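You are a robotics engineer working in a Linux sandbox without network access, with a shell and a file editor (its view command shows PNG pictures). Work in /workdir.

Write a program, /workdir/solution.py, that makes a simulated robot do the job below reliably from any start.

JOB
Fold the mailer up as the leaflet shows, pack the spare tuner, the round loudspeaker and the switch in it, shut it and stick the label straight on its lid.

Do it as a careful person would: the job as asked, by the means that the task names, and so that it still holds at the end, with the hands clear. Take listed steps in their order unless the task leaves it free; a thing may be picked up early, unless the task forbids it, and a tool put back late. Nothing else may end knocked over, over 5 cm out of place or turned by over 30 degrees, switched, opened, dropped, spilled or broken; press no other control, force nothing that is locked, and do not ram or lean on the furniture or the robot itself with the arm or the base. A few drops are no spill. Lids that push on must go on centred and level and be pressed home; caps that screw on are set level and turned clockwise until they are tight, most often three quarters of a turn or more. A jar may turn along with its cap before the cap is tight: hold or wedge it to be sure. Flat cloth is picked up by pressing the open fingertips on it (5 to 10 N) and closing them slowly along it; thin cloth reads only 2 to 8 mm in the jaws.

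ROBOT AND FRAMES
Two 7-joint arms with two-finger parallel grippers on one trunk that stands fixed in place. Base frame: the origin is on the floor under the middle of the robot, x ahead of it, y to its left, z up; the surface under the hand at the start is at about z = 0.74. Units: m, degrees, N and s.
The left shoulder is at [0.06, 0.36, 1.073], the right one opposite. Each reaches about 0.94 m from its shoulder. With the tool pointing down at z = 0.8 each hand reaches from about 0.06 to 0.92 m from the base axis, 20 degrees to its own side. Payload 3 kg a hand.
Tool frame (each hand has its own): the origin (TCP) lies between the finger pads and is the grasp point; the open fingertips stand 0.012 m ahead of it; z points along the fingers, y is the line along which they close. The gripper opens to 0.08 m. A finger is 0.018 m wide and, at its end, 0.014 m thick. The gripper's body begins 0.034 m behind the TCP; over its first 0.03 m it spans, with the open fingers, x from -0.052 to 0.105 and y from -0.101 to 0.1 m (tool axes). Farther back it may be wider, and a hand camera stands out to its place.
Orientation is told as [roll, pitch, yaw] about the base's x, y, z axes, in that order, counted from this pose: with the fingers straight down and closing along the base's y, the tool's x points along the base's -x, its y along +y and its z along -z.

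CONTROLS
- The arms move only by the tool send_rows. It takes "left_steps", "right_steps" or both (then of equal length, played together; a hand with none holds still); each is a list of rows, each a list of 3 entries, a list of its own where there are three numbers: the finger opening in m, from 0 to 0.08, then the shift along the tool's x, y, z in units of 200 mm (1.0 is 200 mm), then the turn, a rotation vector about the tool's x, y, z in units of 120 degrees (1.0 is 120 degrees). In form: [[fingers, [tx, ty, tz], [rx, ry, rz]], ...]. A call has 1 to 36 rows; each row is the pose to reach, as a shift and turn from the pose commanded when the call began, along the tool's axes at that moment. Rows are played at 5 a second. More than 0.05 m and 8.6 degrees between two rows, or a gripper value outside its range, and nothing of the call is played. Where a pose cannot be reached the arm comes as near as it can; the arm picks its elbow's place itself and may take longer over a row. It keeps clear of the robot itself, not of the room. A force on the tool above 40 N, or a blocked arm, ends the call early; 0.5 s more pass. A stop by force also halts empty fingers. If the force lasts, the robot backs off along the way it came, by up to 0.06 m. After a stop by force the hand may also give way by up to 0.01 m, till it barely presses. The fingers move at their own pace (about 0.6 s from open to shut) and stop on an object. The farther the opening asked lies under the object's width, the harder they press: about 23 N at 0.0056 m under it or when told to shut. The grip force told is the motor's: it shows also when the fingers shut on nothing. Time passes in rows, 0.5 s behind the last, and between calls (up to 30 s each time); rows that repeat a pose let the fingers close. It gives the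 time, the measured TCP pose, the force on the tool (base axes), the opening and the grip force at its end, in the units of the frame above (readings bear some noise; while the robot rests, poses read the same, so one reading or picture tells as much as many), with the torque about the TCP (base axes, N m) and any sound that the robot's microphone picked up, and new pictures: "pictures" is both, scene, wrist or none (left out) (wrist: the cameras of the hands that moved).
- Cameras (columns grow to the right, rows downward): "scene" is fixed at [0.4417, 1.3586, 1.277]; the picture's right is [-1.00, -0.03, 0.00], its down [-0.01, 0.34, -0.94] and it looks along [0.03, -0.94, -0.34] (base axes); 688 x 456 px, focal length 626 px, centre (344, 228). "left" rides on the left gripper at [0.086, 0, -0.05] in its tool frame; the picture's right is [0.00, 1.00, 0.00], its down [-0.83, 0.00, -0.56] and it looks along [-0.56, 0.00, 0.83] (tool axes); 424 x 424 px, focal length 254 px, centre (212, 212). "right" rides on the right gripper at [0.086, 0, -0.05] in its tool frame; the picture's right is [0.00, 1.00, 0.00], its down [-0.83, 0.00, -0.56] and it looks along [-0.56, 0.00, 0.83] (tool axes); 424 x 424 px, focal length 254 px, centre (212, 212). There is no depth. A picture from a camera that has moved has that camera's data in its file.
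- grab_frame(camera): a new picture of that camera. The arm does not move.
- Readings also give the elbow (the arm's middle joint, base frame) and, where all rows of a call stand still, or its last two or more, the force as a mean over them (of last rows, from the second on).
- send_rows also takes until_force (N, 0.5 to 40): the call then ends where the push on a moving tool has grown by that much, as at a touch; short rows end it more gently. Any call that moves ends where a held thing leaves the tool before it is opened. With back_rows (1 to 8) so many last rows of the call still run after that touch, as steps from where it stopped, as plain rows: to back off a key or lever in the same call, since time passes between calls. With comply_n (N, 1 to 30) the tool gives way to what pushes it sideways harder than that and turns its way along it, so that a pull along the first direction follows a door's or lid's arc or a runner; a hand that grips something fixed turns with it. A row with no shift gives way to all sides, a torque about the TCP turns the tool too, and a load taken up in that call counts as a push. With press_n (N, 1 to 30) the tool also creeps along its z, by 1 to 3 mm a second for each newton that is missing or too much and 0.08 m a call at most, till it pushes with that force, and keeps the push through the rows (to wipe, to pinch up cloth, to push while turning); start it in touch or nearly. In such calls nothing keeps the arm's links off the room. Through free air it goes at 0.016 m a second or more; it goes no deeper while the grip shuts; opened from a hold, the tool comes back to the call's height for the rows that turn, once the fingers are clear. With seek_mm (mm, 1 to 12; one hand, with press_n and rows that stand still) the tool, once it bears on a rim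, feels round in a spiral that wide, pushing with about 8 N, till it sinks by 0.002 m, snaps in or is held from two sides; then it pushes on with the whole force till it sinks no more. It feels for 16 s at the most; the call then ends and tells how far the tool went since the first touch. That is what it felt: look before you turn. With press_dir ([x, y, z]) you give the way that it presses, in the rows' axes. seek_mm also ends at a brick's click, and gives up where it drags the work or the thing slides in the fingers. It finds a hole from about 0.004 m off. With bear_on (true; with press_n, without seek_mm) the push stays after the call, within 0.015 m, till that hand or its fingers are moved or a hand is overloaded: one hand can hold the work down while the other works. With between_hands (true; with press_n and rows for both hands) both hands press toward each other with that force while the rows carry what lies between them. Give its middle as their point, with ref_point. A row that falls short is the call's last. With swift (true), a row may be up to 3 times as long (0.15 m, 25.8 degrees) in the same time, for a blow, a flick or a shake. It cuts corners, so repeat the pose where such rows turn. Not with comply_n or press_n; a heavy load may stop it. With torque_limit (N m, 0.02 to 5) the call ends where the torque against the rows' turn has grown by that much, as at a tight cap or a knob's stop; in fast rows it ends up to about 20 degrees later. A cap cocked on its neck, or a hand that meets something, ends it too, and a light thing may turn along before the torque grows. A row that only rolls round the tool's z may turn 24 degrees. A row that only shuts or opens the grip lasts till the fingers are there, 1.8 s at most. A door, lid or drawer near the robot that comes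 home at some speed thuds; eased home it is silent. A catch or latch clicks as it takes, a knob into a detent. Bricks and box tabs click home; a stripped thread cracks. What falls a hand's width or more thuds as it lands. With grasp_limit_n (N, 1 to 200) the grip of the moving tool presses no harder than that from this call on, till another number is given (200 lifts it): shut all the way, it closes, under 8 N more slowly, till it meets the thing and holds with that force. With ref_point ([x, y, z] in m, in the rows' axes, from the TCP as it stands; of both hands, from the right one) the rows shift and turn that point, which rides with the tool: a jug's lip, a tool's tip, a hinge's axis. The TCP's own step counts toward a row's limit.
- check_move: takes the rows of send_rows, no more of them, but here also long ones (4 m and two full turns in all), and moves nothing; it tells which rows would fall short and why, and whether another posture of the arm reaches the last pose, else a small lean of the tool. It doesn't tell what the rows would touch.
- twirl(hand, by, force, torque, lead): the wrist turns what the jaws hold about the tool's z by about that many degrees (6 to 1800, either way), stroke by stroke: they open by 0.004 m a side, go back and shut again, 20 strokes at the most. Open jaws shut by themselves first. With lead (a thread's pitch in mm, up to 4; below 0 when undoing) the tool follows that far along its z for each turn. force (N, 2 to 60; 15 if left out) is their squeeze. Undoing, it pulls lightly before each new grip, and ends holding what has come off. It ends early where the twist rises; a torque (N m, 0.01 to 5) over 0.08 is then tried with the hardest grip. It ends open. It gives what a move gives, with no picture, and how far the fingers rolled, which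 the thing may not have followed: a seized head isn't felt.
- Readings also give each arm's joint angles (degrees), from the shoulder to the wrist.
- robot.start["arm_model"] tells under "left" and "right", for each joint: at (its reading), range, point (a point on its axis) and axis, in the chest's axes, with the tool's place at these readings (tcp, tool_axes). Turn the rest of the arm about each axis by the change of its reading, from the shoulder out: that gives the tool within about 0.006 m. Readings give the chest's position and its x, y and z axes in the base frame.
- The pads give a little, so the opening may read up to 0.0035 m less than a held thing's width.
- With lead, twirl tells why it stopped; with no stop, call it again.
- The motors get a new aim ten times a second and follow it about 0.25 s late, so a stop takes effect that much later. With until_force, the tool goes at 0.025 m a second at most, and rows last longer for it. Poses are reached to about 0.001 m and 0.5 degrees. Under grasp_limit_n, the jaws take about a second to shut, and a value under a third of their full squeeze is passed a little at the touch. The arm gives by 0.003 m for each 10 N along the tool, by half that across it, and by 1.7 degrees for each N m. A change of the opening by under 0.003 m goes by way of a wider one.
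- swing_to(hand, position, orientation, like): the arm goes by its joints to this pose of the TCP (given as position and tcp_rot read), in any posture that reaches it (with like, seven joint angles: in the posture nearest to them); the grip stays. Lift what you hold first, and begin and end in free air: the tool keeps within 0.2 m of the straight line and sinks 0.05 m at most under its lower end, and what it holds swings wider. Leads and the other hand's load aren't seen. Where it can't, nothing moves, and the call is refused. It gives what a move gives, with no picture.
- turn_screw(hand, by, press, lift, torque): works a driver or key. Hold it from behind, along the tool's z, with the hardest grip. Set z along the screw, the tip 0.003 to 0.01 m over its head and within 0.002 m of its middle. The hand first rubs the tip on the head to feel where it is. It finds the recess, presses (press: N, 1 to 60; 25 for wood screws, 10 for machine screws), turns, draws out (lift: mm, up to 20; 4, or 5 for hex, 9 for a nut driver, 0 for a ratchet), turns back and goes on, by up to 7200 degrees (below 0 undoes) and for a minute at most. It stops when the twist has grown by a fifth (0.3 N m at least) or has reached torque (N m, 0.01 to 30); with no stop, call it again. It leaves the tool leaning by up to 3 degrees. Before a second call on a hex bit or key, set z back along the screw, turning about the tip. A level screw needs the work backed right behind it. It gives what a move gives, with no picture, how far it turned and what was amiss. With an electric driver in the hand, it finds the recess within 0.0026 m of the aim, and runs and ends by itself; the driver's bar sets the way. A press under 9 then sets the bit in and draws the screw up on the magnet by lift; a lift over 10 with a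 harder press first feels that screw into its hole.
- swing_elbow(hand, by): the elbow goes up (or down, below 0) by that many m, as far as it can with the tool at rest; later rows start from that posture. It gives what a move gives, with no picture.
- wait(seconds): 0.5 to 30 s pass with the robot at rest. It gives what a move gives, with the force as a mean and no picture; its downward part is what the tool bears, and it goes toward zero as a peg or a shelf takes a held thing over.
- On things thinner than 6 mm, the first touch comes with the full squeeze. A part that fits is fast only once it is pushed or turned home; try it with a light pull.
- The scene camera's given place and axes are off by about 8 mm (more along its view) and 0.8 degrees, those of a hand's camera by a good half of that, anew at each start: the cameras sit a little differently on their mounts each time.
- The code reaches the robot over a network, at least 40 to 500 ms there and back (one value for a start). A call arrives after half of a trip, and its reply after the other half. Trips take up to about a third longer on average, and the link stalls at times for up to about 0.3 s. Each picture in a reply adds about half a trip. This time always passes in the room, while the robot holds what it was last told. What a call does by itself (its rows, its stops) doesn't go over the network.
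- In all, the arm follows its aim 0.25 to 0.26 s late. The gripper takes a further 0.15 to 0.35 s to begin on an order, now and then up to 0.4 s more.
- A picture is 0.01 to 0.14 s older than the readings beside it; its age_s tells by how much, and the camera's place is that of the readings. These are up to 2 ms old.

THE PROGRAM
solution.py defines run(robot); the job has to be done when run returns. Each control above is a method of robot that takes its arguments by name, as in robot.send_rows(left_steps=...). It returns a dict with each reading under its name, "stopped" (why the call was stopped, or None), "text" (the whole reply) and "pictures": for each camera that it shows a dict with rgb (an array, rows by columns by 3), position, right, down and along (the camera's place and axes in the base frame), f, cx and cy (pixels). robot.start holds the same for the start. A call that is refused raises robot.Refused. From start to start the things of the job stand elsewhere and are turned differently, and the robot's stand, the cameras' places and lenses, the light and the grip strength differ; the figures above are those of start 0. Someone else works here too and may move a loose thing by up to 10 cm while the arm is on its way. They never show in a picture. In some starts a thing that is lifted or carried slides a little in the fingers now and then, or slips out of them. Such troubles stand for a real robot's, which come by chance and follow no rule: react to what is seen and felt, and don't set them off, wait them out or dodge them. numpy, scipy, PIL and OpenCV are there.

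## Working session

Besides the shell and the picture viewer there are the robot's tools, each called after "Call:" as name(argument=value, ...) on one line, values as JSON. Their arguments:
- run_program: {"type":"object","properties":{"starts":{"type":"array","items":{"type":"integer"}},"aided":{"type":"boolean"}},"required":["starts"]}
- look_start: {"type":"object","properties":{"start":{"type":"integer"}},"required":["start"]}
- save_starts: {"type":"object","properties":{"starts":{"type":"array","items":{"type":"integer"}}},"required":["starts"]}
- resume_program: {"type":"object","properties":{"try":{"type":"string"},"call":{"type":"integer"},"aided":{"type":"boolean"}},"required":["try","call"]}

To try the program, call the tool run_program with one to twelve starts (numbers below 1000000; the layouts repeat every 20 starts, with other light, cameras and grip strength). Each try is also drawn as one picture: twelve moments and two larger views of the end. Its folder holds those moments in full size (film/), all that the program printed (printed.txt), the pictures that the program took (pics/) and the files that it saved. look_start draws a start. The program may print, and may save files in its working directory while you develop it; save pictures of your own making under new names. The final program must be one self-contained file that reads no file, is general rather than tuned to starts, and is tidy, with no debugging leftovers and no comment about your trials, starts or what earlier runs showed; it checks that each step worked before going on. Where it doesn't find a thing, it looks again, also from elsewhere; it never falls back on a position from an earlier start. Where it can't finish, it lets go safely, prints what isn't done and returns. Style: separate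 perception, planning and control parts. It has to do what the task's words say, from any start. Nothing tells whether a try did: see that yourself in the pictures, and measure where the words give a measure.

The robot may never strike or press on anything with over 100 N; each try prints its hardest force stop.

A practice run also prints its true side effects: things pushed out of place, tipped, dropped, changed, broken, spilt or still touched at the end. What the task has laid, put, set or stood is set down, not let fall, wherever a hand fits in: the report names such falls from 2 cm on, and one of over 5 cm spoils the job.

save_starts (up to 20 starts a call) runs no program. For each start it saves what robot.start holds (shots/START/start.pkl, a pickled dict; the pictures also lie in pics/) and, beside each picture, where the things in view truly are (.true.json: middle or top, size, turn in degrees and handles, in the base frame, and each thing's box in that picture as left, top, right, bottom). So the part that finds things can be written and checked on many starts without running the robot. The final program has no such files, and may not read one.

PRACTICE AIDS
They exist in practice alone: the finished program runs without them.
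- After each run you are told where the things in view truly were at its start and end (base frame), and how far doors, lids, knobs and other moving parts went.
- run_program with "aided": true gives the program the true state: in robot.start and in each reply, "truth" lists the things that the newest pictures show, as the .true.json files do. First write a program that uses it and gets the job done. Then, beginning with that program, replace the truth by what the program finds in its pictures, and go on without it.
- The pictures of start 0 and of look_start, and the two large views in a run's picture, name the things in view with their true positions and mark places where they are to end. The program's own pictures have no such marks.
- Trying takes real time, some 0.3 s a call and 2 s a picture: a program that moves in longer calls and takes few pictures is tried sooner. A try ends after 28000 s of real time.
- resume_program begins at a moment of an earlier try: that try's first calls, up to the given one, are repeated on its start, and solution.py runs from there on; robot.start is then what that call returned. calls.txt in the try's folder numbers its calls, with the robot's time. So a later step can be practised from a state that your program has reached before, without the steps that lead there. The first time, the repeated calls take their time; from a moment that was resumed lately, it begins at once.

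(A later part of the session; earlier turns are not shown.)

```bash
cd /workdir && cat src/plan.py
```

```text
TIP, FINGER_X = 12.3, 8.6
HIGH = 285.0
REPOSTURE = 12.0
STAND_X = 215.0
BACK_CHAIN = TUCK_Y + TUCK - BASE_Y
HAND_BODY = np.array([(x, y, -34) for x in (-18, 18) for y in (-101, -50, 50, 101)]
                     + [(x, y, -34) for x in (-52, 70, 105) for y in (-17, 17)]
                     + [(0, -103, -100), (0, 103, -100), (105, 0, -70)]
                     + [(46 * cos(a), 46 * sin(a), z) for a in range(0, 360, 90) for z in (-140, -215)])


def hand_points(poses):
    """The corners of the fingers, the gripper's body and the camera at these poses."""
    points = []
    for pose in poses:
        fingers = [(x, side * (pose[6] / 2 + thickness), z)
                   for x in (-FINGER_X, FINGER_X) for side in (-1, 1) for thickness, z in ((14, TIP), (26, -30))]
        points.append(pose[:3] + np.r_[HAND_BODY, fingers] @ tool_axes(pose[3:6]).T)
    return np.concatenate(points)


def card_points(angles):
    """Points along the rims of the mailer's panels, in its own frame."""
    return Thing(MAILER, Frame((0, 0, 0), 0), angles).rims()[::4, 0]


class Room:
    """What stands round the mailer: blocks on the table, the leaflet, the wall on the right, the table's near edge."""

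    def __init__(self, wall_y):
        self.blocks, self.leaflet, self.wall_y, self.edge_x = {}, None, wall_y, STAND_X

    def add(self, name, frame, half_x, half_y, height):
        self.blocks[name] = Frame((*frame.origin[:2], TABLE), frame.yaw), vec(half_x, half_y, height)

    def clearance(self, points):
        """How far each point is from the nearest obstacle; below zero inside of one."""
        distance = points[..., 1] - self.wall_y
        for frame, size in self.blocks.values():
            beyond = np.abs(frame.to_local(points)) - size
            distance = np.minimum(distance, np.linalg.norm(np.maximum(beyond, 0), axis=-1) + np.minimum(beyond.max(-1), 0))
        if self.leaflet is not None:
            x, y, z = np.moveaxis(self.leaflet.to_local(points), -1, 0)
            face = np.maximum(z * cos(LEAFLET_SLOPE) - y * sin(LEAFLET_SLOPE), z - 268)
            distance = np.minimum(distance, np.maximum(face, np.maximum(np.abs(x) - 215, y - 280)))
        return distance

    def crowding(self, points, origins, yaw):
        """For each origin of the mailer, a cost that rises as its points near an obstacle or its base the table's edge."""
        placed = origins[:, None] + points @ yaw_matrix(yaw).T
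        gap = np.minimum(self.clearance(placed), np.maximum(placed[..., 0] - STAND_X + 20, placed[..., 2] - TABLE)).min(1)
        margin = origins[:, 0] - BASE_X * abs(cos(yaw)) - BASE_Y * abs(sin(yaw)) - self.edge_x
        return 20 * np.logaddexp(0, -gap / 5) + 10 * np.logaddexp(0, -margin / 5)

    def drag_path(self, points, start, goal):
        """Frames that take the mailer with these points from start to goal, clear of what stands round it."""
        shift, swing = goal.origin - start.origin, wrap(goal.yaw - start.yaw)
        count = int(max(np.linalg.norm(shift) / 30, abs(swing) / 10)) + 1
        shares = np.r_[0, 0, np.linspace(0, 1, count + 1), 1, 1]
        offsets = np.stack(np.meshgrid(span(-150, 150, 15), span(-150, 150, 15), 0), -1).reshape(-1, 3)
        detours = ((offsets[:, None] - offsets) ** 2).sum(2) / 50 ** 2
        direct = np.linalg.norm(offsets, axis=1).argmin()
        costs, choices = np.where(np.arange(len(offsets)) == direct, 0, np.inf), []
        for share in shares[1:]:
            choices.append((costs + detours).argmin(1))
            costs = (costs + detours).min(1) + self.crowding(points, start.origin + share * shift + offsets,
                                                             start.yaw + share * swing)
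        frames, chosen = [], direct
        for share, choice in zip(shares[:0:-1], choices[::-1]):
            frames.append(Frame(start.origin + share * shift + offsets[chosen], start.yaw + share * swing))
            chosen = choice[chosen]
        return frames[::-1]


# Balls that fill an arm: along the forearm, across the wrist, and in the hand (their centres in the tool's frame).
HAND_BALLS = np.array([(0, 0, -207), (0, 0, -150), (0, -82, -88), (0, 0, -70), (0, 82, -88), (87, 0, -58), (0, 0, -15)])
BALLS = vec(65, 60, 55, 50, 50, 55, 55, 55, 58, 48, 28, 40, 28, 24, 40)


def gap_between(arms, others, hands=False):
    """For each outline of one arm, its gap to the outlines of the other; hand against hand counts only if asked."""
    gaps = np.linalg.norm(arms[:, None, :, None] - others[:, None], axis=4) - BALLS - BALLS[:, None]
    if not hands:
        gaps[..., -6:, -6:] = np.inf
    return gaps.min((1, 2, 3))


def wrist_middle(hand, point):
    """The azimuth in the middle of what the wrist can turn to, with the tool at this point."""
    return bearing(np.asarray(point[:2]) - SHOULDER[hand]) + (225.0 if hand == 'right' else 135.0)


class ArmModel:
    """An arm's kinematics in the base frame, from the model that the robot tells at the start."""

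    def __init__(self, start, hand):
        model, chest = start['arm_model'][hand], np.array(start['chest axes']).T
        origin = np.array(start['chest position'])
        self.hand = hand
        self.at, self.limits = np.array(model['at']), np.array(model['range'])
        self.points = 1000 * (np.array(model['point']) @ chest.T + origin)
        self.axes = np.array(model['axis']) @ chest.T
        self.tcp = 1000 * (chest @ model['tcp'] + origin)
        self.tool = chest @ np.array(model['tool_axes']).T

    def forward(self, joints):
        """For rows of joint angles: the joints' points with the TCP behind them, their axes, the tool's axes."""
        count = len(joints)
        rotation, shift, points, axes = np.tile(np.eye(3), (count, 1, 1)), np.zeros((count, 3)), [], []
        for k, (point, axis) in enumerate(zip(self.points, self.axes)):
            own = Rotation.from_rotvec(np.outer(np.radians(joints[:, k] - self.at[k]), axis)).as_matrix()
            points.append(rotation @ point + shift)
            axes.append(rotation @ axis)
            rotation = rotation @ own
            shift = points[-1] - rotation @ point
        return np.stack(points + [rotation @ self.tcp + shift], 1), np.stack(axes, 1), rotation @ self.tool

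    def outline(self, joints):
        """For rows of joint angles: the centres of the BALLS."""
        points, axes, tool = self.forward(np.atleast_2d(joints))
        wrist, tcp = points[:, 4], points[:, 7]
        return np.concatenate([np.linspace(points[:, 3], wrist, 6, axis=1),
                               wrist[:, None] + axes[:, 5, None] * vec(-80, 80)[:, None],
                               tcp[:, None] + HAND_BALLS @ tool.transpose(0, 2, 1)], 1)

    def approach(self, joints, pose, rounds):
        """Move by the least joint motion towards a pose, as the robot does; also gives points, Jacobians, misfits."""
        for _ in range(rounds):
            points, axes, tool = self.forward(joints)
            jacobian = np.concatenate([np.cross(axes, points[:, 7:] - points[:, :7]) / 1000, axes], 2)
            error = np.c_[(pose[:3] - points[:, 7]) / 1000,
                          Rotation.from_matrix(tool_axes(pose[3:6]) @ tool.transpose(0, 2, 1)).as_rotvec()]
            square = jacobian.transpose(0, 2, 1) @ jacobian + 1e-4 * np.eye(6)
            step = np.degrees(jacobian @ np.linalg.solve(square, error[..., None]))[..., 0]
            joints = joints + step / np.maximum(1, np.abs(step).max(1, keepdims=True) / 30)
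        return joints, points, jacobian, np.linalg.norm(error, axis=1)

    def strain(self, joints, points, jacobian, misfit, other, room):
        """How near each posture is to joint limits, singular poses, the other arm and the room."""
        margin = np.minimum(joints - self.limits[:, 0], self.limits[:, 1] - joints).min(1)
        weakest = np.linalg.svd(jacobian, compute_uv=False)[:, -1]
        balls = self.outline(joints)
        apart = np.full(len(joints), np.inf) if other is None else gap_between(balls, other)
        folded = (np.linalg.norm(balls - self.points[0], axis=2) - BALLS)[:, 5:].min(1)
        across = (np.linalg.norm(balls[..., :2] - SHOULDER[OTHER[self.hand]], axis=2) - BALLS).min(1)
        return np.c_[np.exp(np.minimum(9, (9 - margin) / 5)), np.exp((0.05 - weakest) / 0.025),
                     np.exp((15 - apart) / 15) + np.exp(np.minimum(9, -apart / 5)),
                     np.exp((room.wall_y + 130 - points[:, 2:7, 1].min(1)) / 12),
                     np.exp((20 - (room.clearance(balls) - BALLS)[:, :10].min(1)) / 10),
                     np.exp((1130 - points[:, 3, 2]) / 40), np.exp((170 + SIDE[self.hand] * points[:, 3, 1]) / 40),
                     np.exp((172 - folded) / 12) + np.exp((105 - across) / 10),
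                     np.abs(joints[:, 2]) / 400 + np.exp((np.abs(joints[:, 4]) - 145) / 20), 200 * misfit]

    def halfway(self, first, last):
        """A pose, with its joint angles, on the way between two postures, up and away from the trunk."""
        joints = (first + last)[None] / 2
        ends = self.forward(np.array([first, last]))[0][:, 7]
        tool = self.forward(joints)[2][0]
        point = np.r_[max(ends[:, 0].mean(), 480), ends[:, 1].mean(), ends[:, 2].max() + 20 + 70 * np.hypot(*tool[:2, 2])]
        pose = np.r_[point, posture_of(tool), 0]
        return pose, self.approach(joints, pose, 12)[0][0]

    def postures(self, poses, other, room, start=None):
        """The arm's ways of following the poses, the easiest first: the strain, and the joint angles along the way."""
        random = np.random.default_rng(0)
        heading = SIDE[self.hand] * bearing(poses[0][:2] - self.points[0, :2])
        swivel = random.uniform(-50, 90, 90)
        seeds = np.c_[heading - swivel, random.uniform(-10, 45, 90), swivel, np.full(90, 130),
                      random.uniform(-140, 140, 90), random.uniform(-15, 80, 90), random.uniform(-200, 110, 90)]
        track, worst = [wrap(self.approach(seeds if start is None else start[None], poses[0], 25)[0], self.limits.mean(1))], 0
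        for pose in dense(poses):
            state = self.approach(track[-1], pose, 3)
            track.append(state[0])
            worst = np.maximum(worst, self.strain(*state, other, room))
        track, ways = np.stack(track[1:], 1), []
        for k in worst.sum(1).argsort():
            if len(ways) < 4 and all(np.abs(track[k, 0] - joints[0]).max() > 25 for _, joints in ways):
                ways.append((worst[k].sum(), track[k]))
        self.worst = worst[worst.sum(1).argmin()]
        return ways


def stage_strain(room, models, stage):
    """The least strain with which the hands, one after the other, take up their work: {hand: poses}."""
    (first, poses), *rest = stage.items()
    options = []
    for strain, joints in models[first].postures(from_above(poses), None, room):
        if options and strain > min(options) - 1:
            break
        beside = models[first].outline(joints[-1])
        more = sum(models[hand].postures(from_above(poses), beside, room)[0][0] for hand, poses in rest)
        options.append(strain + more)
    return min(options)


def dense(poses, step=35.0, angle=12.0):
    """The path with poses put in between, each azimuth reached the short way round."""
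    out = [np.array(poses[0], float)]
    for pose in poses[1:]:
        pose = np.r_[pose[:3], wrap(pose[3], out[-1][3]), pose[4:]]
        change = pose - out[-1]
        count = int(np.ceil(max(np.linalg.norm(change[:3]) / step, np.linalg.norm(change[3:6]) / angle, 1e-6)))
        out.extend(np.linspace(out[-1], pose, count + 1)[1:])
    return np.array(out)


def raised(pose, height):
    return np.r_[pose[:2], max(pose[2], height), pose[3:]]


def from_above(poses):
    return np.array([raised(poses[0], TABLE + HIGH), *poses])


def on_side(side, poses):
    """Poses that were planned for the mailer's right, for the given side."""
    poses = np.array(poses, float)
    if side == 'left':
        poses[..., [0, 5]] *= -1
        poses[..., 3] = 180 - poses[..., 3]
    return poses


def best_place(room, models, start, angles, work, avoid):
    """Where there is room for the mailer, and for each stage of the hands' work: {hand: poses}."""
    def nearness(place):
        return np.exp(-(((places - place) / (50, 60, 1, 15)) ** 2).sum(1))

    points = np.concatenate([card_points(angles), *[hand_points(poses) for stage in work for poses in stage.values()]])
    points = points[np.unique(np.round(points / 6), axis=0, return_index=True)[1]]
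    origins = np.stack(np.meshgrid(span(330, 570, 15), span(-240, 210, 15), TABLE), -1).reshape(-1, 3)
    liking = (((origins[:, :2] - (490, 0)) / (150, 250)) ** 2).sum(1) + np.linalg.norm(origins - start.origin, axis=1) / 500
    yaws = span(-130, -50, 10)
    places = np.concatenate([np.c_[origins, np.full(len(origins), yaw)] for yaw in yaws])
    costs = np.concatenate([room.crowding(points, origins, yaw) + liking + ((yaw + 90) / 30) ** 2 for yaw in yaws])
    costs += sum(10 * nearness(np.r_[frame.origin, frame.yaw]) for frame in avoid)
    shunned, options = np.zeros(len(costs)), []
    for _ in range(12):
        k = (costs + shunned).argmin()
        frame = Frame(places[k, :3], places[k, 3])
        strains = [stage_strain(room, models, {hand: frame.place(poses) for hand, poses in stage.items()}) for stage in work]
        options.append((costs[k] + sum(strains), frame))
        log('     place', places[k], 'cost %.1f' % costs[k], 'crowd %.1f' % room.crowding(points, places[k:k + 1, :3], places[k, 3])[0], np.array(strains))
        shunned += sum(strains) * nearness(places[k])
        if (costs + shunned).min() > min(cost for cost, _ in options) - 0.6 * sum(map(len, work)):
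            break
    return min(options, key=lambda option: option[0])[1]


def press_pose(x, y, posture, grip, z=CARD):
    """The fingertips stand over this place, their lowest corner at this height."""
    droop = np.abs(tool_axes(posture)[2, :2]) @ (FINGER_X - 1, grip / 2 + 13)
    return make_pose((x, y, z + droop), posture, grip, (0, 0, TIP))


def arc_point(crease, outward, angle, radius, under):
    """A point of a panel that stands at this angle, `under` below the middle of the card."""
    reach = radius * cos(angle) + under * sin(angle)
    return vec(crease[0] + outward[0] * reach, crease[1] + outward[1] * reach,
               CARD / 2 + radius * sin(angle) - under * cos(angle))


def push_pose(crease, outward, length, angle, posture, grip, gap=0.0, depth=9.0):
    """The fingers' narrow side pushes a panel from behind: at its rim while it is low, then on its face."""
    axes = tool_axes(posture)
    face = -np.sign(axes[:2, 0] @ outward)
    slope = bearing((-axes[:2, 2] @ outward, -axes[2, 2]))
    if angle <= slope:
        point, at = arc_point(crease, outward, angle, length, CARD / 2), (face * (FINGER_X + gap), 0, TIP - depth)
    else:
        point, at = arc_point(crease, outward, angle, length - depth, CARD / 2 + gap), (face * FINGER_X, 0, TIP)
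    return make_pose(point, posture, grip, at)


def prise_pose(angle, radius, x, azimuth):
    """The edges of the fingertips bear on the front wall's rim, the wall being at this angle."""
    point = arc_point((x, -BASE_Y), (0, -1), angle, radius, CARD / 2)
    return make_pose(point, (azimuth, 0, 0), 0, (FINGER_X * sin(azimuth), 0, TIP))


def wall_sweep(x, azimuth):
    return np.array([push_pose((x, -BASE_Y), vec(0, -1), 54.5, angle, (azimuth, 0, 0), 0, -2) for angle in span(14, 140, 8)])


def prise_ways():
    """Ways to prise the front wall: where one hand holds the blank down, and the other's path."""
    ways = ((28, -90, 14, (90, 17, 0)), (55, -90, 27, (90, 17, 0)), (40, 90, -10, (90, 19, 0)),
            (40, -90, -6, (-90, -30, 0)), (40, 90, -3, (-90, -30, 0)))
    return [(press_pose(way * aside, 27, posture, 80),
             [shifted(prise_pose(0, 60, way * x, azimuth), z=6), shifted(prise_pose(45, 50, way * x, azimuth), y=5)])
            for x, azimuth, aside, posture in ways for way in (1, -1)]


def sweep_ways():
    """Ways to push the front wall over: where one hand holds the blank down, and the other's path."""
    return [(press_pose(way * aside, 130, (90, 8, 0), 80), [shifted(sweep[0], y=-10), *sweep[::4]])
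            for x, azimuth, aside in ((28, -90, 14), (55, -90, 27), (40, 90, -10)) for way in (1, -1)
            for sweep in [wall_sweep(way * x, azimuth)]]


def share_out(room, models, box, ways):
    """What it costs to hold with either hand in each of these ways: {(hand, number of the way): cost}."""
    costs = {}
    for k, (hold, path) in enumerate(ways):
        cost = room.crowding(hand_points([hold, *path]), box.origin[None], box.yaw)[0] + 0.4 * (k // 2)
        for hand in HANDS:
            costs[hand, k] = cost + stage_strain(room, models, {hand: box.place([hold]), OTHER[hand]: box.place(path)})
    log('   lifter', sorted((round(float(c), 1), *k) for k, c in costs.items())[:4])
    return costs


def ear_pose(wall, angle, gap=0.0):
    """One finger of the open hand stands behind the right ear of a wall, the ear being at this angle."""
    way = -1 if wall == 'front' else 1
    along, push = vec(cos(angle), -way * sin(angle)), vec(-sin(angle), -way * cos(angle))
    if wall == 'front':
        hinge, posture, height = vec(EAR_X, -BASE_Y), (-90, 0, 0), 26
    else:
        hinge = vec(EAR_X, BASE_Y + np.interp(angle, (0, 40, 90, 160), (6, 0, 0, 8)))
        posture = [np.interp(angle, (0, 20, 80, 160), values)
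                   for values in ((-32, -45, -90, -85), (24, 22, 18, 24), (0, 0, 0, 6))]
        height = np.interp(angle, (0, 90), (26, 30))
    radius = np.interp(angle, (0, 45, 90, 135), (39, 35, 34, 37))
    middle = hinge + radius * along - (gap + CARD / 2 + np.abs(push) @ (8.0, 8.6)) * push
    return make_pose((*middle, height), posture, 80, (0, 47, 6))


def rolled(pose, angle):
    """A pose whose camera side faces right, rolled with the box about the right crease."""
    crease = vec(BASE_X, 0, CARD / 2)
    return np.r_[crease + turn((0, 1, 0), angle) @ (pose[:3] - crease), pose[3], pose[4] + angle, pose[5:]]


def flap_pose(angle, gap=0.0):
    """The shut fingers stand behind the rim of the right flap, the flap being at this angle."""
    rim = arc_point((BASE_X, 0), (1, 0), angle, 114, CARD / 2)
    return make_pose(rim, (-90, 0, 0), 0, (0, 14 + gap, TIP - 11))


def roll_pose(angle, grip, pitch=0.0):
    """The inner finger has pushed the right inner wall over by this angle; the outer one stands outside."""
    crease = vec(BASE_X - TOP * sin(angle / 2), 0, CARD / 2 + WALL + TOP * cos(angle / 2))
    along, outside = vec(-sin(angle), 0, cos(angle)), vec(cos(angle), 0, sin(angle))
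    point = crease + 42 * along + outside * CARD / 2
    return make_pose(point, (-90, pitch, 0), grip, (0, grip / 2 + np.interp(angle, (80, 100), (13, 1)), TIP))


def pinch_pose(z):
    return make_pose((BASE_X - 3.5, -2, z), (-90, 4, 12), 0)


def front_hold(hand, x, lean):
    """The open jaws stand astride the front wall, towards the hand's own side."""
    return on_side(hand, make_pose((x, -BASE_Y, 42), (0, lean, 0), 44))


def side_hold(hand):
    return on_side(hand, make_pose((BASE_X - 3.5, -28, 42), (-90, 22, 0), 34))


def back_wall_pose(angle, gap=0.0):
    """The shut fingers stand behind the tuck flap's rim, the back wall being at this angle."""
    rim = arc_point((-50, BASE_Y), (0, 1), angle, BACK_CHAIN, CARD / 2 + gap)
    return make_pose(rim, (180, 15, 0), 0, (0, -14, TIP - 14))


# Per part: its width in the jaws, how high over its bottom the fingertips stand, the hand's posture in the mailer,
# and the grips: the camera's side as seen from the part, the jaws' place along the part, the part's place in the mailer.
PARTS = {
    'loudspeaker': dict(width=33, over=10, posture=(-90, 12, 0), grips=[(a, 0, (8, 9)) for a in (180, 135, 225, 90)]),
    'tuner': dict(width=40, over=5, posture=(-90, 0, -14), grips=[(0, 17, (-46.5, -8)), (180, -17, (-46.5, -8))]),
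    'switch': dict(width=23, over=6, posture=(-90, 0, 14), grips=[(180, 0, (52.5, -25)), (0, 6, (52.5, -14))]),
}

WAY_IN = [make_pose((-255, -40, 94), (-90, 0, 0), 60), make_pose((0, 0, 94), (-90, 0, 0), 60)]


def carry_path(hand, name, grip, part, box):
    """In the mailer's frame: from the jaws round the part, low over the table and over the wall, to the mailer's floor."""
    width, over, posture, grips = PARTS[name].values()
    facing, along, (x, y) = grips[grip]
    point = part.frame.to_base((along, 0, over + max(part.angles.get('lift', 0), 0)))
    azimuth = wrap(part.frame.yaw + facing, wrist_middle(hand, point))
    pick = make_pose(point, (azimuth, posture[1], 0), min(80, width + 34), (0, 0, TIP))
    away = np.r_[point[:2] - SHOULDER[hand], 0]
    distance = np.linalg.norm(away)
    pick = swung(pick, point, np.cross((0, 0, 1), away) / distance, np.clip((305 - distance) / 5, 0, 8))
    pick[3] = wrap(pick[3], azimuth)
    pick = box.local(pick)
    if posture[2]:
        inward = np.sign(x) * width / 2
        place = make_pose((x - inward, y - along * cos(facing), CARD + 0.5), posture, pick[6], (0, inward, TIP + over))
    else:
        place = raised(make_pose((x, y, CARD + over), posture, pick[6], (0, 0, TIP)), 28.5)
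    place[3] = wrap(place[3] + box.yaw, wrist_middle(hand, box.origin)) - box.yaw
    side = np.sign(pick[0])
    low = max(62, pick[2] + 25) if side < 0 else 110
    beside = np.r_[side * 255, -40, low, place[3:]]
    corner = np.r_[side * max(abs(pick[0]), 255), pick[1], low, 0.7 * pick[3:] + 0.3 * place[3:]]
    return np.array([pick, raised(pick, low), *np.linspace(corner, beside, 3), np.r_[side * 200, -40, 94, place[3:]],
                     raised(place, 94), place])


def part_grips(room, models, name, part, box):
    """The ways to carry a part, the easiest first: the hand and the grip."""
    options = []
    for hand in HANDS:
        for grip in range(len(PARTS[name]['grips'])):
            poses = from_above(box.place(carry_path(hand, name, grip, part, box)))
            options.append((models[hand].postures(poses, None, room)[0][0] + 0.1 * grip + 2 * (hand == 'right'), hand, grip))
        if min(options)[0] < 3:
            break
    log('   part grips', [(round(float(c), 1), *r) for c, *r in sorted(options)[:3]])
    return [option[1:] for option in sorted(options)]


def in_the_way(box, point):
    """Whether the open mailer would meet a hand that reaches down to this point."""
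    x, y = np.abs(box.to_local(point)[0]), box.to_local(point)[1]
    return np.hypot(max(x - 127, 0), y - 56) < 125 or np.hypot(max(x - BASE_X, 0), max(abs(y) - BASE_Y, 0)) < 70


def lid_point(lid, along, outside=0.0, x=0.0, tuck=None):
    """A point of the lid, which leans forward by `lid`; with the tuck flap's angle, a point of that flap."""
    point, angle = vec(x, BASE_Y, CARD / 2 + WALL), lid
    if tuck is not None:
        point, angle = lid_point(lid, TUCK_Y - LID_Y, x=x), lid + tuck
    return point + along * vec(0, -sin(angle), cos(angle)) + outside * vec(0, cos(angle), sin(angle))


def wing_pose(angle, gap=0.0):
    """A corner of one fingertip stands behind the right wing, the wing being at this angle."""
    hinge = lid_point(np.interp(angle, (0, 20, 60, 100, 160), (0, 5, 4, 0, -6)), 58, x=WING_X)
    along, outside = vec(cos(angle), -sin(angle), 0), vec(sin(angle), cos(angle), 0)
    radius = np.interp(angle, (0, 45), (31, 36))
    posture = [np.interp(angle, (0, 30, 160), values) for values in ((-5, -15, -85), (32, 31, 26), (0, 1, 8))]
    return make_pose(hinge + radius * along + (gap + CARD / 2) * outside, posture, 80, (-FINGER_X, 54, TIP))


def fork_pose(angle, grip):
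    """The jaws stand loosely round the right end of the tuck flap, and lean forward by this angle."""
    crease = lid_point(0, 0, x=50, tuck=0)
    return swung(make_pose(crease + (0, 0, 10), (0, 12, 0), grip, (0, 0, TIP)), crease, (1, 0, 0), angle)


# The angles of the lid and of the tuck flap on the way down: pushed by the flap alone, then with a hand on each.
TUCK_ALONE = [(0, 34), (1, 45), (3, 60), (5, 70), (8, 80), (14, 85), (20, 88), (28, 90), (36, 92)]
TUCK_GUIDED = [(36, 92), (44, 102), (50, 114), (56, 116), (62, 115), (68, 112)]


def tuck_pose(lid, tuck, gap=0.0):
    """The fingertips bear on the tuck flap: first with their ends on its rim, then with their edges on its face."""
    angle = lid + tuck
    pitch = np.interp(angle, (105, 165), (15, 30))
    radius = np.interp(angle, (105, 106, 165), (TUCK, TUCK - FINGER_X, 31))
    at = (-FINGER_X if angle > 105.5 else 0, 0, TIP + gap)
    return make_pose(lid_point(lid, radius, CARD / 2, 28, tuck), (-90, pitch, 0), 40, at)


def lid_pose(lid, gap=0.0):
    """The fingertips bear on the middle of the lid from behind."""
    posture = (90, np.interp(lid, (60, 90), (20, 0)), 0)
    return make_pose(lid_point(lid, 52, CARD / 2 + gap, -28), posture, 40, (-FINGER_X, 0, TIP))


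LABEL_PLACE = Frame((15, 0, LID_TOP), 0)


def label_pose(slope, swing, grip, bend):
    """In the label's frame: the lower pad, sloping and swung to the left, meets the near edge, bent up by `bend`."""
    edge = vec(0, -11 - 22 * cos(bend), 22 * sin(bend))
    pose = make_pose(edge, (0, 0, 90 - slope), grip, (0, grip / 2, 0))
    axes = tool_axes(pose[3:6])
    pose = swung(pose, pose[:3] + (TIP - 7) * axes[:, 2], axes[:, 1], abs(swing))
    return on_side('right' if swing >= 0 else 'left', pose)


def label_approach(slope, swing):
    """In the label's frame: the lower pad passes under the jutting edge, and bends it up till it lies between the jaws."""
    wide = (10 + 16 * sin(slope)) / cos(slope)
    under = label_pose(slope, swing, wide, 0)
    bending = [shifted(label_pose(slope, swing, wide, bend), y=2 - bend / 15) for bend in (0, 10, 18)]
    deeper = 2.5 - abs(swing) / 25
    return np.array([shifted(under, y=-22, z=20), shifted(under, y=-22, z=-3), shifted(under, z=-3), *bending,
                     shifted(label_pose(slope, swing, 16, 18), y=1),
                     shifted(label_pose(slope, swing, 0, slope), y=deeper * cos(slope), z=-deeper * sin(slope), grip=14)])


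def label_work(hand, swing):
    """In the mailer's frame: where one hand lays the label on the lid, and where the other presses it on."""
    slope = np.interp(abs(swing), (0, 30, 50), (36, 39, 46))
    pose = LABEL_PLACE.place(shifted(label_pose(slope, swing, 16, 20), y=-2, z=9, grip=0))
    return {hand: [shifted(pose, y=20, z=45), pose],
            OTHER[hand]: [LABEL_PLACE.place(press_pose(0, 14, (90 - swing / 2, 28, 0), 14, 1))]}


def label_path(slope, swing, label):
    """In the base frame: from well clear of the trunk to the label's edge, up from the feeder, and back."""
    before, taken = label.place(label_approach(slope, swing)[[1, -1]])
    clear = np.r_[max(before[0], 500), max(before[1], -330), TABLE + 190, before[3:]]
    return np.array([clear, raised(before, TABLE + 150), before, taken, raised(taken, TABLE + 150), clear])


def label_grips(room, models, label, box):
    """The ways to hold the label, the easiest first: the hand, its slope and its swing."""
    options = []
    for hand in HANDS:
        for size, slopes in ((0.1, (34, 44, 54)), (30, (37, 46, 56)), (50, (46, 56))):
            for swing in (size, -size):
                work = {who: box.place(poses) for who, poses in label_work(hand, swing).items()}
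                laying = stage_strain(room, models, work)
                for slope in slopes:
                    path = label_path(slope, swing, label)
                    cost = models[hand].postures(from_above(path), None, room)[0][0] + laying + REPOSTURE
                    if cost < 50:
                        cost = min(cost, stage_strain(room, models, {**work, hand: np.r_[path, work[hand]]}))
                    options.append((cost + slope / 20 + (size / 40) ** 3, hand, slope, swing))
    log('   label grips', [(round(float(c), 1), *r) for c, *r in sorted(options)[:5]])
    return [option[1:] for option in sorted(options)[:8]]


def view_pose(target, distance, posture):
    """The hand's camera looks at the target with the part of its picture that the fingers leave free."""
    return make_pose(target, posture, 80, vec(86, 0, -50) + distance * vec(-sin(22), 0, cos(22)))
```

```bash
cd /workdir && for d in runs/*_start2 runs/*_start2_* runs/*_start22; do [ -f $d/log.txt ] && grep -q "== stick the label" $d/log.txt && { echo "### $d"; sed -n '/== stick the label/,$p' $d/log.txt | grep -E "label grips|posture|refused|TROUBLE|label at|passed its limit|==" | sed 's/ \+/ /g' | cut -c1-150 | head -12; }; done 2>/dev/null | tail -50; cat src/ctl.py
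```

```text
### runs/073_start2
== stick the label on call 532 clock 1288.5
 label grips [(10.2, 'left', 54, -0.1), (10.3, 'left', 54, 0.1), (11.3, 'left', 44, -0.1)]
 posture left [ 35. 59. 75. 81. -91. 94. 19.] strain 6.2 [0. 0. 0. 0. 0. 0.9 4.6 0. 0.6 0. ]
 refused left it found no way there; nothing moved
 refused left it found no way there; nothing moved
 refused left it found no way there; nothing moved
 refused left it found no way there; nothing moved
 posture left [ 36. 54. 70. 82. -86. 90. -161.] strain 6.2 [0. 0.1 0. 0. 0. 0.6 5. 0. 0.6 0. ]
 refused left it found no way there; nothing moved
 refused left it found no way there; nothing moved
 refused left it found no way there; nothing moved
 refused left it found no way there; nothing moved
### runs/074_start2
== stick the label on call 587 clock 1416.0
 label grips [(9.8, 'left', 56, 50), (10.6, 'left', 46, 50), (11.5, 'left', 56, 30), (12.3, 'left', 46, 30), (13.9, 'left', 37, 30)]
 posture left [ 13. 58. 54. 83. -95. 11. -171.] strain 4.3 [0.7 0.5 0. 0. 0. 0.7 0.6 0.1 1.6 0. ]
 refused left it found no way there; nothing moved
 label at [ 0.1 -4.4 0. ] 1.0
== press the label down call 651 clock 1625.6
 label at [ 0.3 -4.6 0. ] 0.9
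 label at [ 1.3 -2.6 0. ] 0.9
== end call 693 clock 1700.5
### runs/087_start22
== stick the label on call 658 clock 1458.9
 label grips [(16.8, 'left', 56, 50), (19.4, 'left', 46, 50), (19.7, 'left', 56, 30), (21.0, 'left', 46, 30), (23.1, 'left', 37, 30)]
 posture left [ 3. 76. 78. 85. -112. 28. -177.] strain 12.0 [1.2 0.1 0. 0. 2.4 5.9 0.2 0.1 1.9 0. ]
 refused right it found no way there; nothing moved
 refused right it found no way there; nothing moved
 refused right it found no way there; nothing moved
 refused right it found no way there; nothing moved
 # 675 stopped in row 6 (left hand): the force on the tool passed its limit at 47 N (the readings are from after the stop) (hand on the other arm); th
 posture left [ 4. 74. 76. 86. -125. 28. -171.] strain 15.1 [5.2 0.1 0. 0. 0.9 5.7 0.3 0.3 2.7 0. ]
 refused right it found no way there; nothing moved
 refused right it found no way there; nothing moved
 refused right it found no way there; nothing moved


class Trouble(Exception):
    """A step didn't go as it should."""


class Arms:
    """Drives both arms along paths of poses in the base frame and keeps track of their aims."""

    def __init__(self, robot):
        self.robot = robot
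        self.reading = robot.start
        self.clicks = 0
        self.aim = {}
        for hand in HANDS:
            self.aim[hand] = self.pose(hand)

    def note(self, reply):
        if 'left_position' in reply:
            self.reading = reply
        self.clicks += str(reply.get('heard', '')).count('click')
        return reply

    def pose(self, hand):
        """The measured pose."""
        point = vec(*self.reading[hand + '_position']) * 1000
        level = Rotation.from_euler('xyz', self.reading[hand + '_tcp_rot'], degrees=True)
        posture = (level * Rotation.from_euler('z', 180, degrees=True)).as_euler('ZYX', degrees=True)
        known = hand in self.aim
        posture[0] = wrap(posture[0], self.aim[hand][3] if known else wrist_middle(hand, point))
        return np.r_[point, posture, self.aim[hand][6] if known else min(80.0, self.opening(hand))]

    def opening(self, hand):
        return self.reading[hand + '_gripper_width'] * 1000

    def force(self, hand):
        return vec(*self.reading.get(hand + '_mean force', self.reading[hand + '_ft_force']))

    def rows(self, paths, speed, spin):
        """Each hand's poses at five a second; the hands pass their waypoints together."""
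        now = {hand: self.aim[hand] for hand in paths}
        rows = {hand: [] for hand in paths}
        for k in range(max(len(path) for path in paths.values())):
            goal, count = {}, 1
            for hand, path in paths.items():
                goal[hand] = path[min(k, len(path) - 1)].copy()
                goal[hand][3] = wrap(goal[hand][3], now[hand][3])
                step = goal[hand] - now[hand]
                seconds = max(np.linalg.norm(step[:3]) / speed, np.linalg.norm(step[3:6]) / spin)
                count = max(count, int(np.ceil(5 * seconds - 1e-6)))
            for hand in paths:
                part = np.linspace(now[hand], goal[hand], count + 1)[1:]
                part[:, 6] = goal[hand][6]
                rows[hand].extend(part)
            now = goal
        return rows

    def steps(self, hand, rows):
        start, axes = self.aim[hand][:3], tool_axes(self.aim[hand][3:6])
        return [[float(row[6]) / 1000, (axes.T @ (row[:3] - start) / 200).tolist(),
                 (Rotation.from_matrix(axes.T @ tool_axes(row[3:6])).as_rotvec(degrees=True) / 120).tolist()]
                for row in rows]

    def move(self, paths, speed=200.0, spin=35.0, rest=0, **options):
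        """Play the hands' paths together; tell why the move was stopped, or None. A slow move goes on after a jolt."""
        paths = {hand: np.atleast_2d(np.array(path, float)) for hand, path in paths.items()}
        rows = {hand: part + part[-1:] * rest for hand, part in self.rows(paths, speed, spin).items()}
        jolts = 2 if speed <= 60 else 0
        while (count := min(36, *map(len, rows.values()))):
            while any(np.abs(part[count - 1] - self.aim[hand])[3:6].sum() > 160 for hand, part in rows.items()):
                count -= 1
            steps = {hand + '_steps': self.steps(hand, part[:count]) for hand, part in rows.items()}
            reply = self.note(self.robot.send_rows(**steps, **options))
            stopped = reply['stopped'] or next((key for key in reply if 'out of reach' in key), '')
            row = re.search(r'row (\d+)', stopped)
            count = min(count, int(row[1])) if row else count
            self.aim.update({hand: part[count - 1].copy() for hand, part in rows.items()})
            if not stopped:
                rows = {hand: part[count:] for hand, part in rows.items()}
                continue
            jolted = 'passed its limit' in stopped
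            paths = {hand: [self.pose(hand), *part[count - 1:]] for hand, part in rows.items()}
            for hand in HANDS:
                if jolted and hand not in rows and np.linalg.norm((self.aim[hand] - self.pose(hand))[:3]) > 2:
                    paths[hand] = [self.aim[hand]]
            self.aim.update({hand: self.pose(hand) for hand in paths})
            if not ('left the tool' in stopped or jolted and jolts):
                return stopped
            jolts -= jolted
            rows = self.rows(paths, min(speed, 15) if jolted else speed, spin)
        return None

    def can_follow(self, hand, path):
        for speed in (125, 250, 500):
            rows = self.rows({hand: np.array(path)}, speed, 0.3 * speed)[hand]
            if len(rows) <= 36:
                break
        reply = self.robot.check_move(**{hand + '_steps': self.steps(hand, rows[:36])})
        if 'short' in reply['text']: log('   check', hand, reply['text'][:260])
        return 'would fall short' not in reply['text']

    def wait(self, seconds):
        for part in np.diff(span(0, seconds, 30)):
            self.note(self.robot.wait(seconds=float(part)))

    def look(self, camera):
        return self.note(self.robot.grab_frame(camera=camera))['pictures'][camera]

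    def joints(self, hand):
        return np.array(self.reading[hand + '_joint angles'])

    def swing(self, hand, pose, joints):
        """Go by the joints to a pose, in the posture nearest to these angles; tell whether there was a way."""
        level = Rotation.from_euler('ZYX', pose[3:6], degrees=True) * Rotation.from_euler('z', 180, degrees=True)
        try:
            reply = self.note(self.robot.swing_to(hand=hand, position=(pose[:3] / 1000).tolist(), like=joints.tolist(),
                                                  orientation=level.as_euler('xyz', degrees=True).tolist()))
        except self.robot.Refused as refusal:
            log('   refused', hand, str(refusal)[:150])
            return False
        self.aim[hand] = np.r_[pose[:6], self.aim[hand][6]]
        if reply['stopped']:
            self.aim[hand] = self.pose(hand)
            raise Trouble(reply['stopped'])
        return True
```

View /workdir/runs/087_start22/film.png

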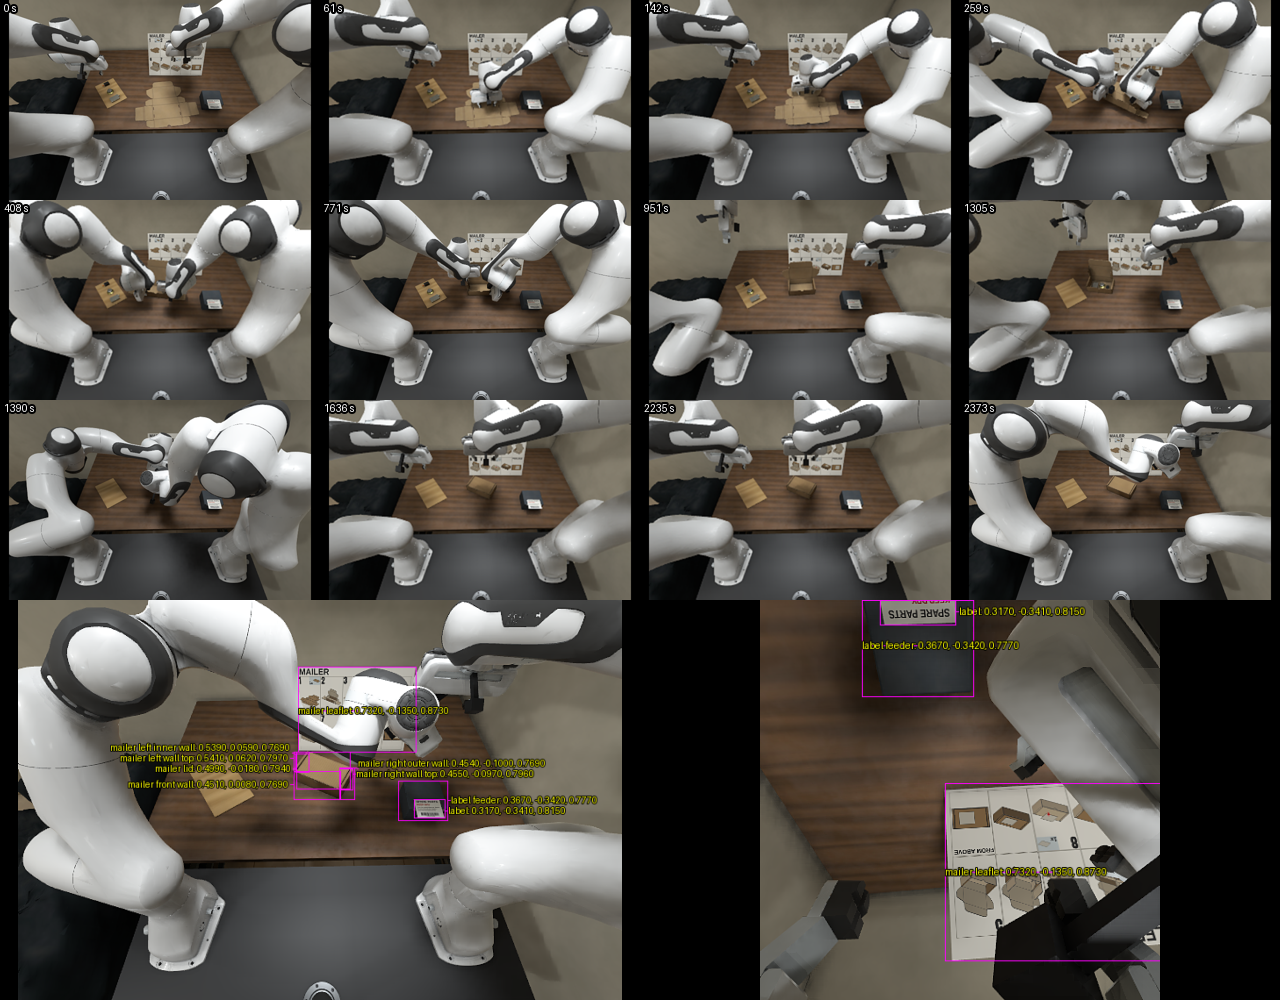

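```bash
cd /workdir && grep -n "def park" -A 20 src/steps.py; grep -n "def meet_on_lid" -A 14 old/src_0540/steps.py; grep -n "def reach" -A 14 old/src_0540/steps.py; sed -n 658,677p runs/087_start22/calls.txt | cut -c1-220; cat dev/x20.py dev/x10.py
```

```text
132:    def park(self, hand, beside=None):
133-        """Draw the hand straight up, then away from the mailer, and from where the other arm is going to be."""
134-        self.rise(hand)
135-        away = self.arms.aim[hand][:2] - self.box.origin[:2]
136-        if beside is None and np.linalg.norm(away) > 335 and SIDE[hand] * away[1] < -150:
137-            return
138-        other, options = self.outline(OTHER[hand]), []
139-        other = other if beside is None else np.r_[other, beside]
140-        points = [self.box.origin + (350 * cos(angle), -SIDE[hand] * 350 * sin(angle), HIGH + 30) for angle in (105, 90, 120, 70)]
141-        for point in (*points, vec(300, -SIDE[hand] * 430, 1200), vec(550, -SIDE[hand] * 430, 1250)):
142-            pose = np.r_[point, wrist_middle(hand, point) - 45 * SIDE[hand], 0, 0, 80]
143-            strain, joints = self.models[hand].postures([pose], other, self.room)[0]
144-            if beside is not None:
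145-                strain += np.exp((70 - gap_between(self.models[hand].outline(joints), beside, True)[0]) / 25)
146-            options.append((strain, pose, joints[0]))
147-            if strain < 1:
148-                break
149-        self.travel(hand, *min(options, key=lambda option: option[0])[1:])
150-
151-    def sight(self, hand, target, distance, posture):
152-        """Take a picture of a point from about this posture; from farther back where the arm would strain."""
653:    def meet_on_lid(self, hand, swing, lag=0.0):
654-        """Trail the label onto the lid, and bring the other hand over it; tell the hands' poses for laying."""
655-        work = label_work(hand, swing)
656-        pose, hold = work[hand][0], shifted(work[OTHER[hand]][0], y=lag)
657-        self.reach([(hand, self.box.place([shifted(pose, y=20, z=45), pose]))], self.box.place([hold]))
658-        self.go({hand: shifted(pose, y=20, z=45)}, speed=100)
659-        self.go({hand: [shifted(pose, y=20, z=24), shifted(pose, y=9, z=7), pose]}, speed=15, rest=2)
660-        self.label_report('laid', hand, self.box.moved(*LABEL_PLACE.origin))
661-        self.enter(OTHER[hand], [shifted(hold, y=30, z=25), shifted(hold, z=6)])
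662-        return pose, hold
663-
664-    def peel_label(self, hand, path):
665-        """Pinch the label's jutting edge and draw it up; a label that creeps in the jaws for long is pinched anew."""
666-        path = self.box.local(self.label.place(path))
667-        self.go({hand: path[:2]})
94:    def reach(self, options, partner=None):
95-        """Go above the first of these paths, each a hand and poses of the base frame, that its arm can follow."""
96-        for k, (hand, path) in enumerate(options):
97-            model = self.models[hand]
98-            self.park(OTHER[hand], model.outline(model.postures(from_above(path), None, self.room)[0][1][::3]))
99-            with suppress(Trouble):
100-                self.hover(hand, self.box.local(path), partner=partner)
101-                return k
102-        raise Trouble('no hand reaches it')
103-
104-    def pair_up(self, ways):
105-        """In the easiest of these ways, one hand holds the blank down; tell the other hand and the start of its path."""
106-        costs = share_out(self.room, self.models, self.box, ways)
107-        for _ in range(5):
108-            self.tried.append(min(costs, key=lambda way: costs[way] + 3 * self.tried.count(way) * (1 + costs[way] / 5)))
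658 1459.0 s grab_frame
659 1462.8 s swing_to
660 1464.0 s wait
661 1464.1 s grab_frame
662 1471.7 s send_rows
663 1473.9 s swing_to
664 1477.9 s swing_to
665 1481.1 s swing_to
666 1481.3 s check_move
667 1484.2 s swing_to
668 1486.1 s swing_to
669 1487.2 s swing_to
670 1487.6 s check_move
671 1489.5 s send_rows
672 1490.4 s send_rows
673 1493.6 s swing_to
674 1497.6 s swing_to
675 1499.3 s send_rows
676 1500.5 s wait
677 1500.7 s grab_frame
exec(open('/workdir/dev/x10.py').read())
import pickle
from multiprocessing import Pool
np.set_printoptions(precision=0)
def log(*a): pass
S={}
for d in sorted(glob.glob('/workdir/runs/07[2-9]*')+glob.glob('/workdir/runs/08[0-4]*')):
    try: s=[x for x in map(json.loads,open(d+'/marks.txt')) if 'stick' in x['name']][0]
    except Exception: continue
    S[int(d.split('start')[1].split('_')[0])%20]=s
def job(n):
    s=S[n]; j=Job.__new__(Job); j.room=Room(s['wall']); j.box=Frame(*s['box']); j.furnish(Frame(*s['board']),Frame(*s['label']),Frame(*s['leaflet']),s['edge']); j.room.blocks.pop('parts')
    start=pickle.load(open(f'/workdir/shots/{n}/start.pkl','rb')); j.models={h:ArmModel(start,h) for h in HANDS}; return j
def one(n):
    j=job(n); out=[]
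    for hand,slope,swing in label_grips(j.room,j.models,j.label,j.box)[:5]:
        M=j.models[hand]; path=label_path(slope,swing,j.label); pose=label_work(hand,swing)[hand][0]; lay=j.box.place([shifted(pose,y=20,z=45),pose])
        sep=M.postures(from_above(path),None,j.room)[0][0]+M.postures(from_above(lay),None,j.room)[0][0]
        r=[M.postures(from_above(np.r_[path,lay]),None,j.room)[0][0]]
        mid=(path[-1]+lay[0])/2; mid[2]=TABLE+250; mid[3]=path[-1][3]+wrap(lay[0][3]-path[-1][3])/2
        r.append(M.postures(from_above(np.r_[path,[mid*(1,1,1,1,0,0,1)],lay]),None,j.room)[0][0])
        out.append(f'{hand[0]}{slope}/{swing:.0f}: {sep:.0f} {r[0]:.0f} {r[1]:.0f}')
    return f'{n} {j.label.origin[:2]} {j.label.yaw:.0f} box {j.box.origin[:2]} {j.box.yaw:.0f} '+' | '.join(out)
if __name__=='__main__':
    for o in Pool(2).imap(one,sorted(S)): print(o,flush=True)
exec(open('/workdir/dev/pl.py').read())
exec(open('/workdir/src/ctl.py').read()+open('/workdir/src/steps.py').read())
def log(*a): print(*a)
import types
def setup(d,title,k=0):
    s=[x for x in map(json.loads,open(d+'/marks.txt')) if title in x['name']][0]
    L=[json.loads(l) for l in open(d+'/looks.txt')][-1]
    j=Job.__new__(Job); j.room=Room(s['wall']); j.box=Frame(*L['true']); j.furnish(Frame(*s['board']),Frame(*s['label']),Frame(*s['leaflet']),s['edge'])
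    M={h:np.array(s['mounts'][h]) for h in HANDS}
    return j,{int(v.name.split('/')[-1][:3]):v for v in views_of(d,M)},L
```

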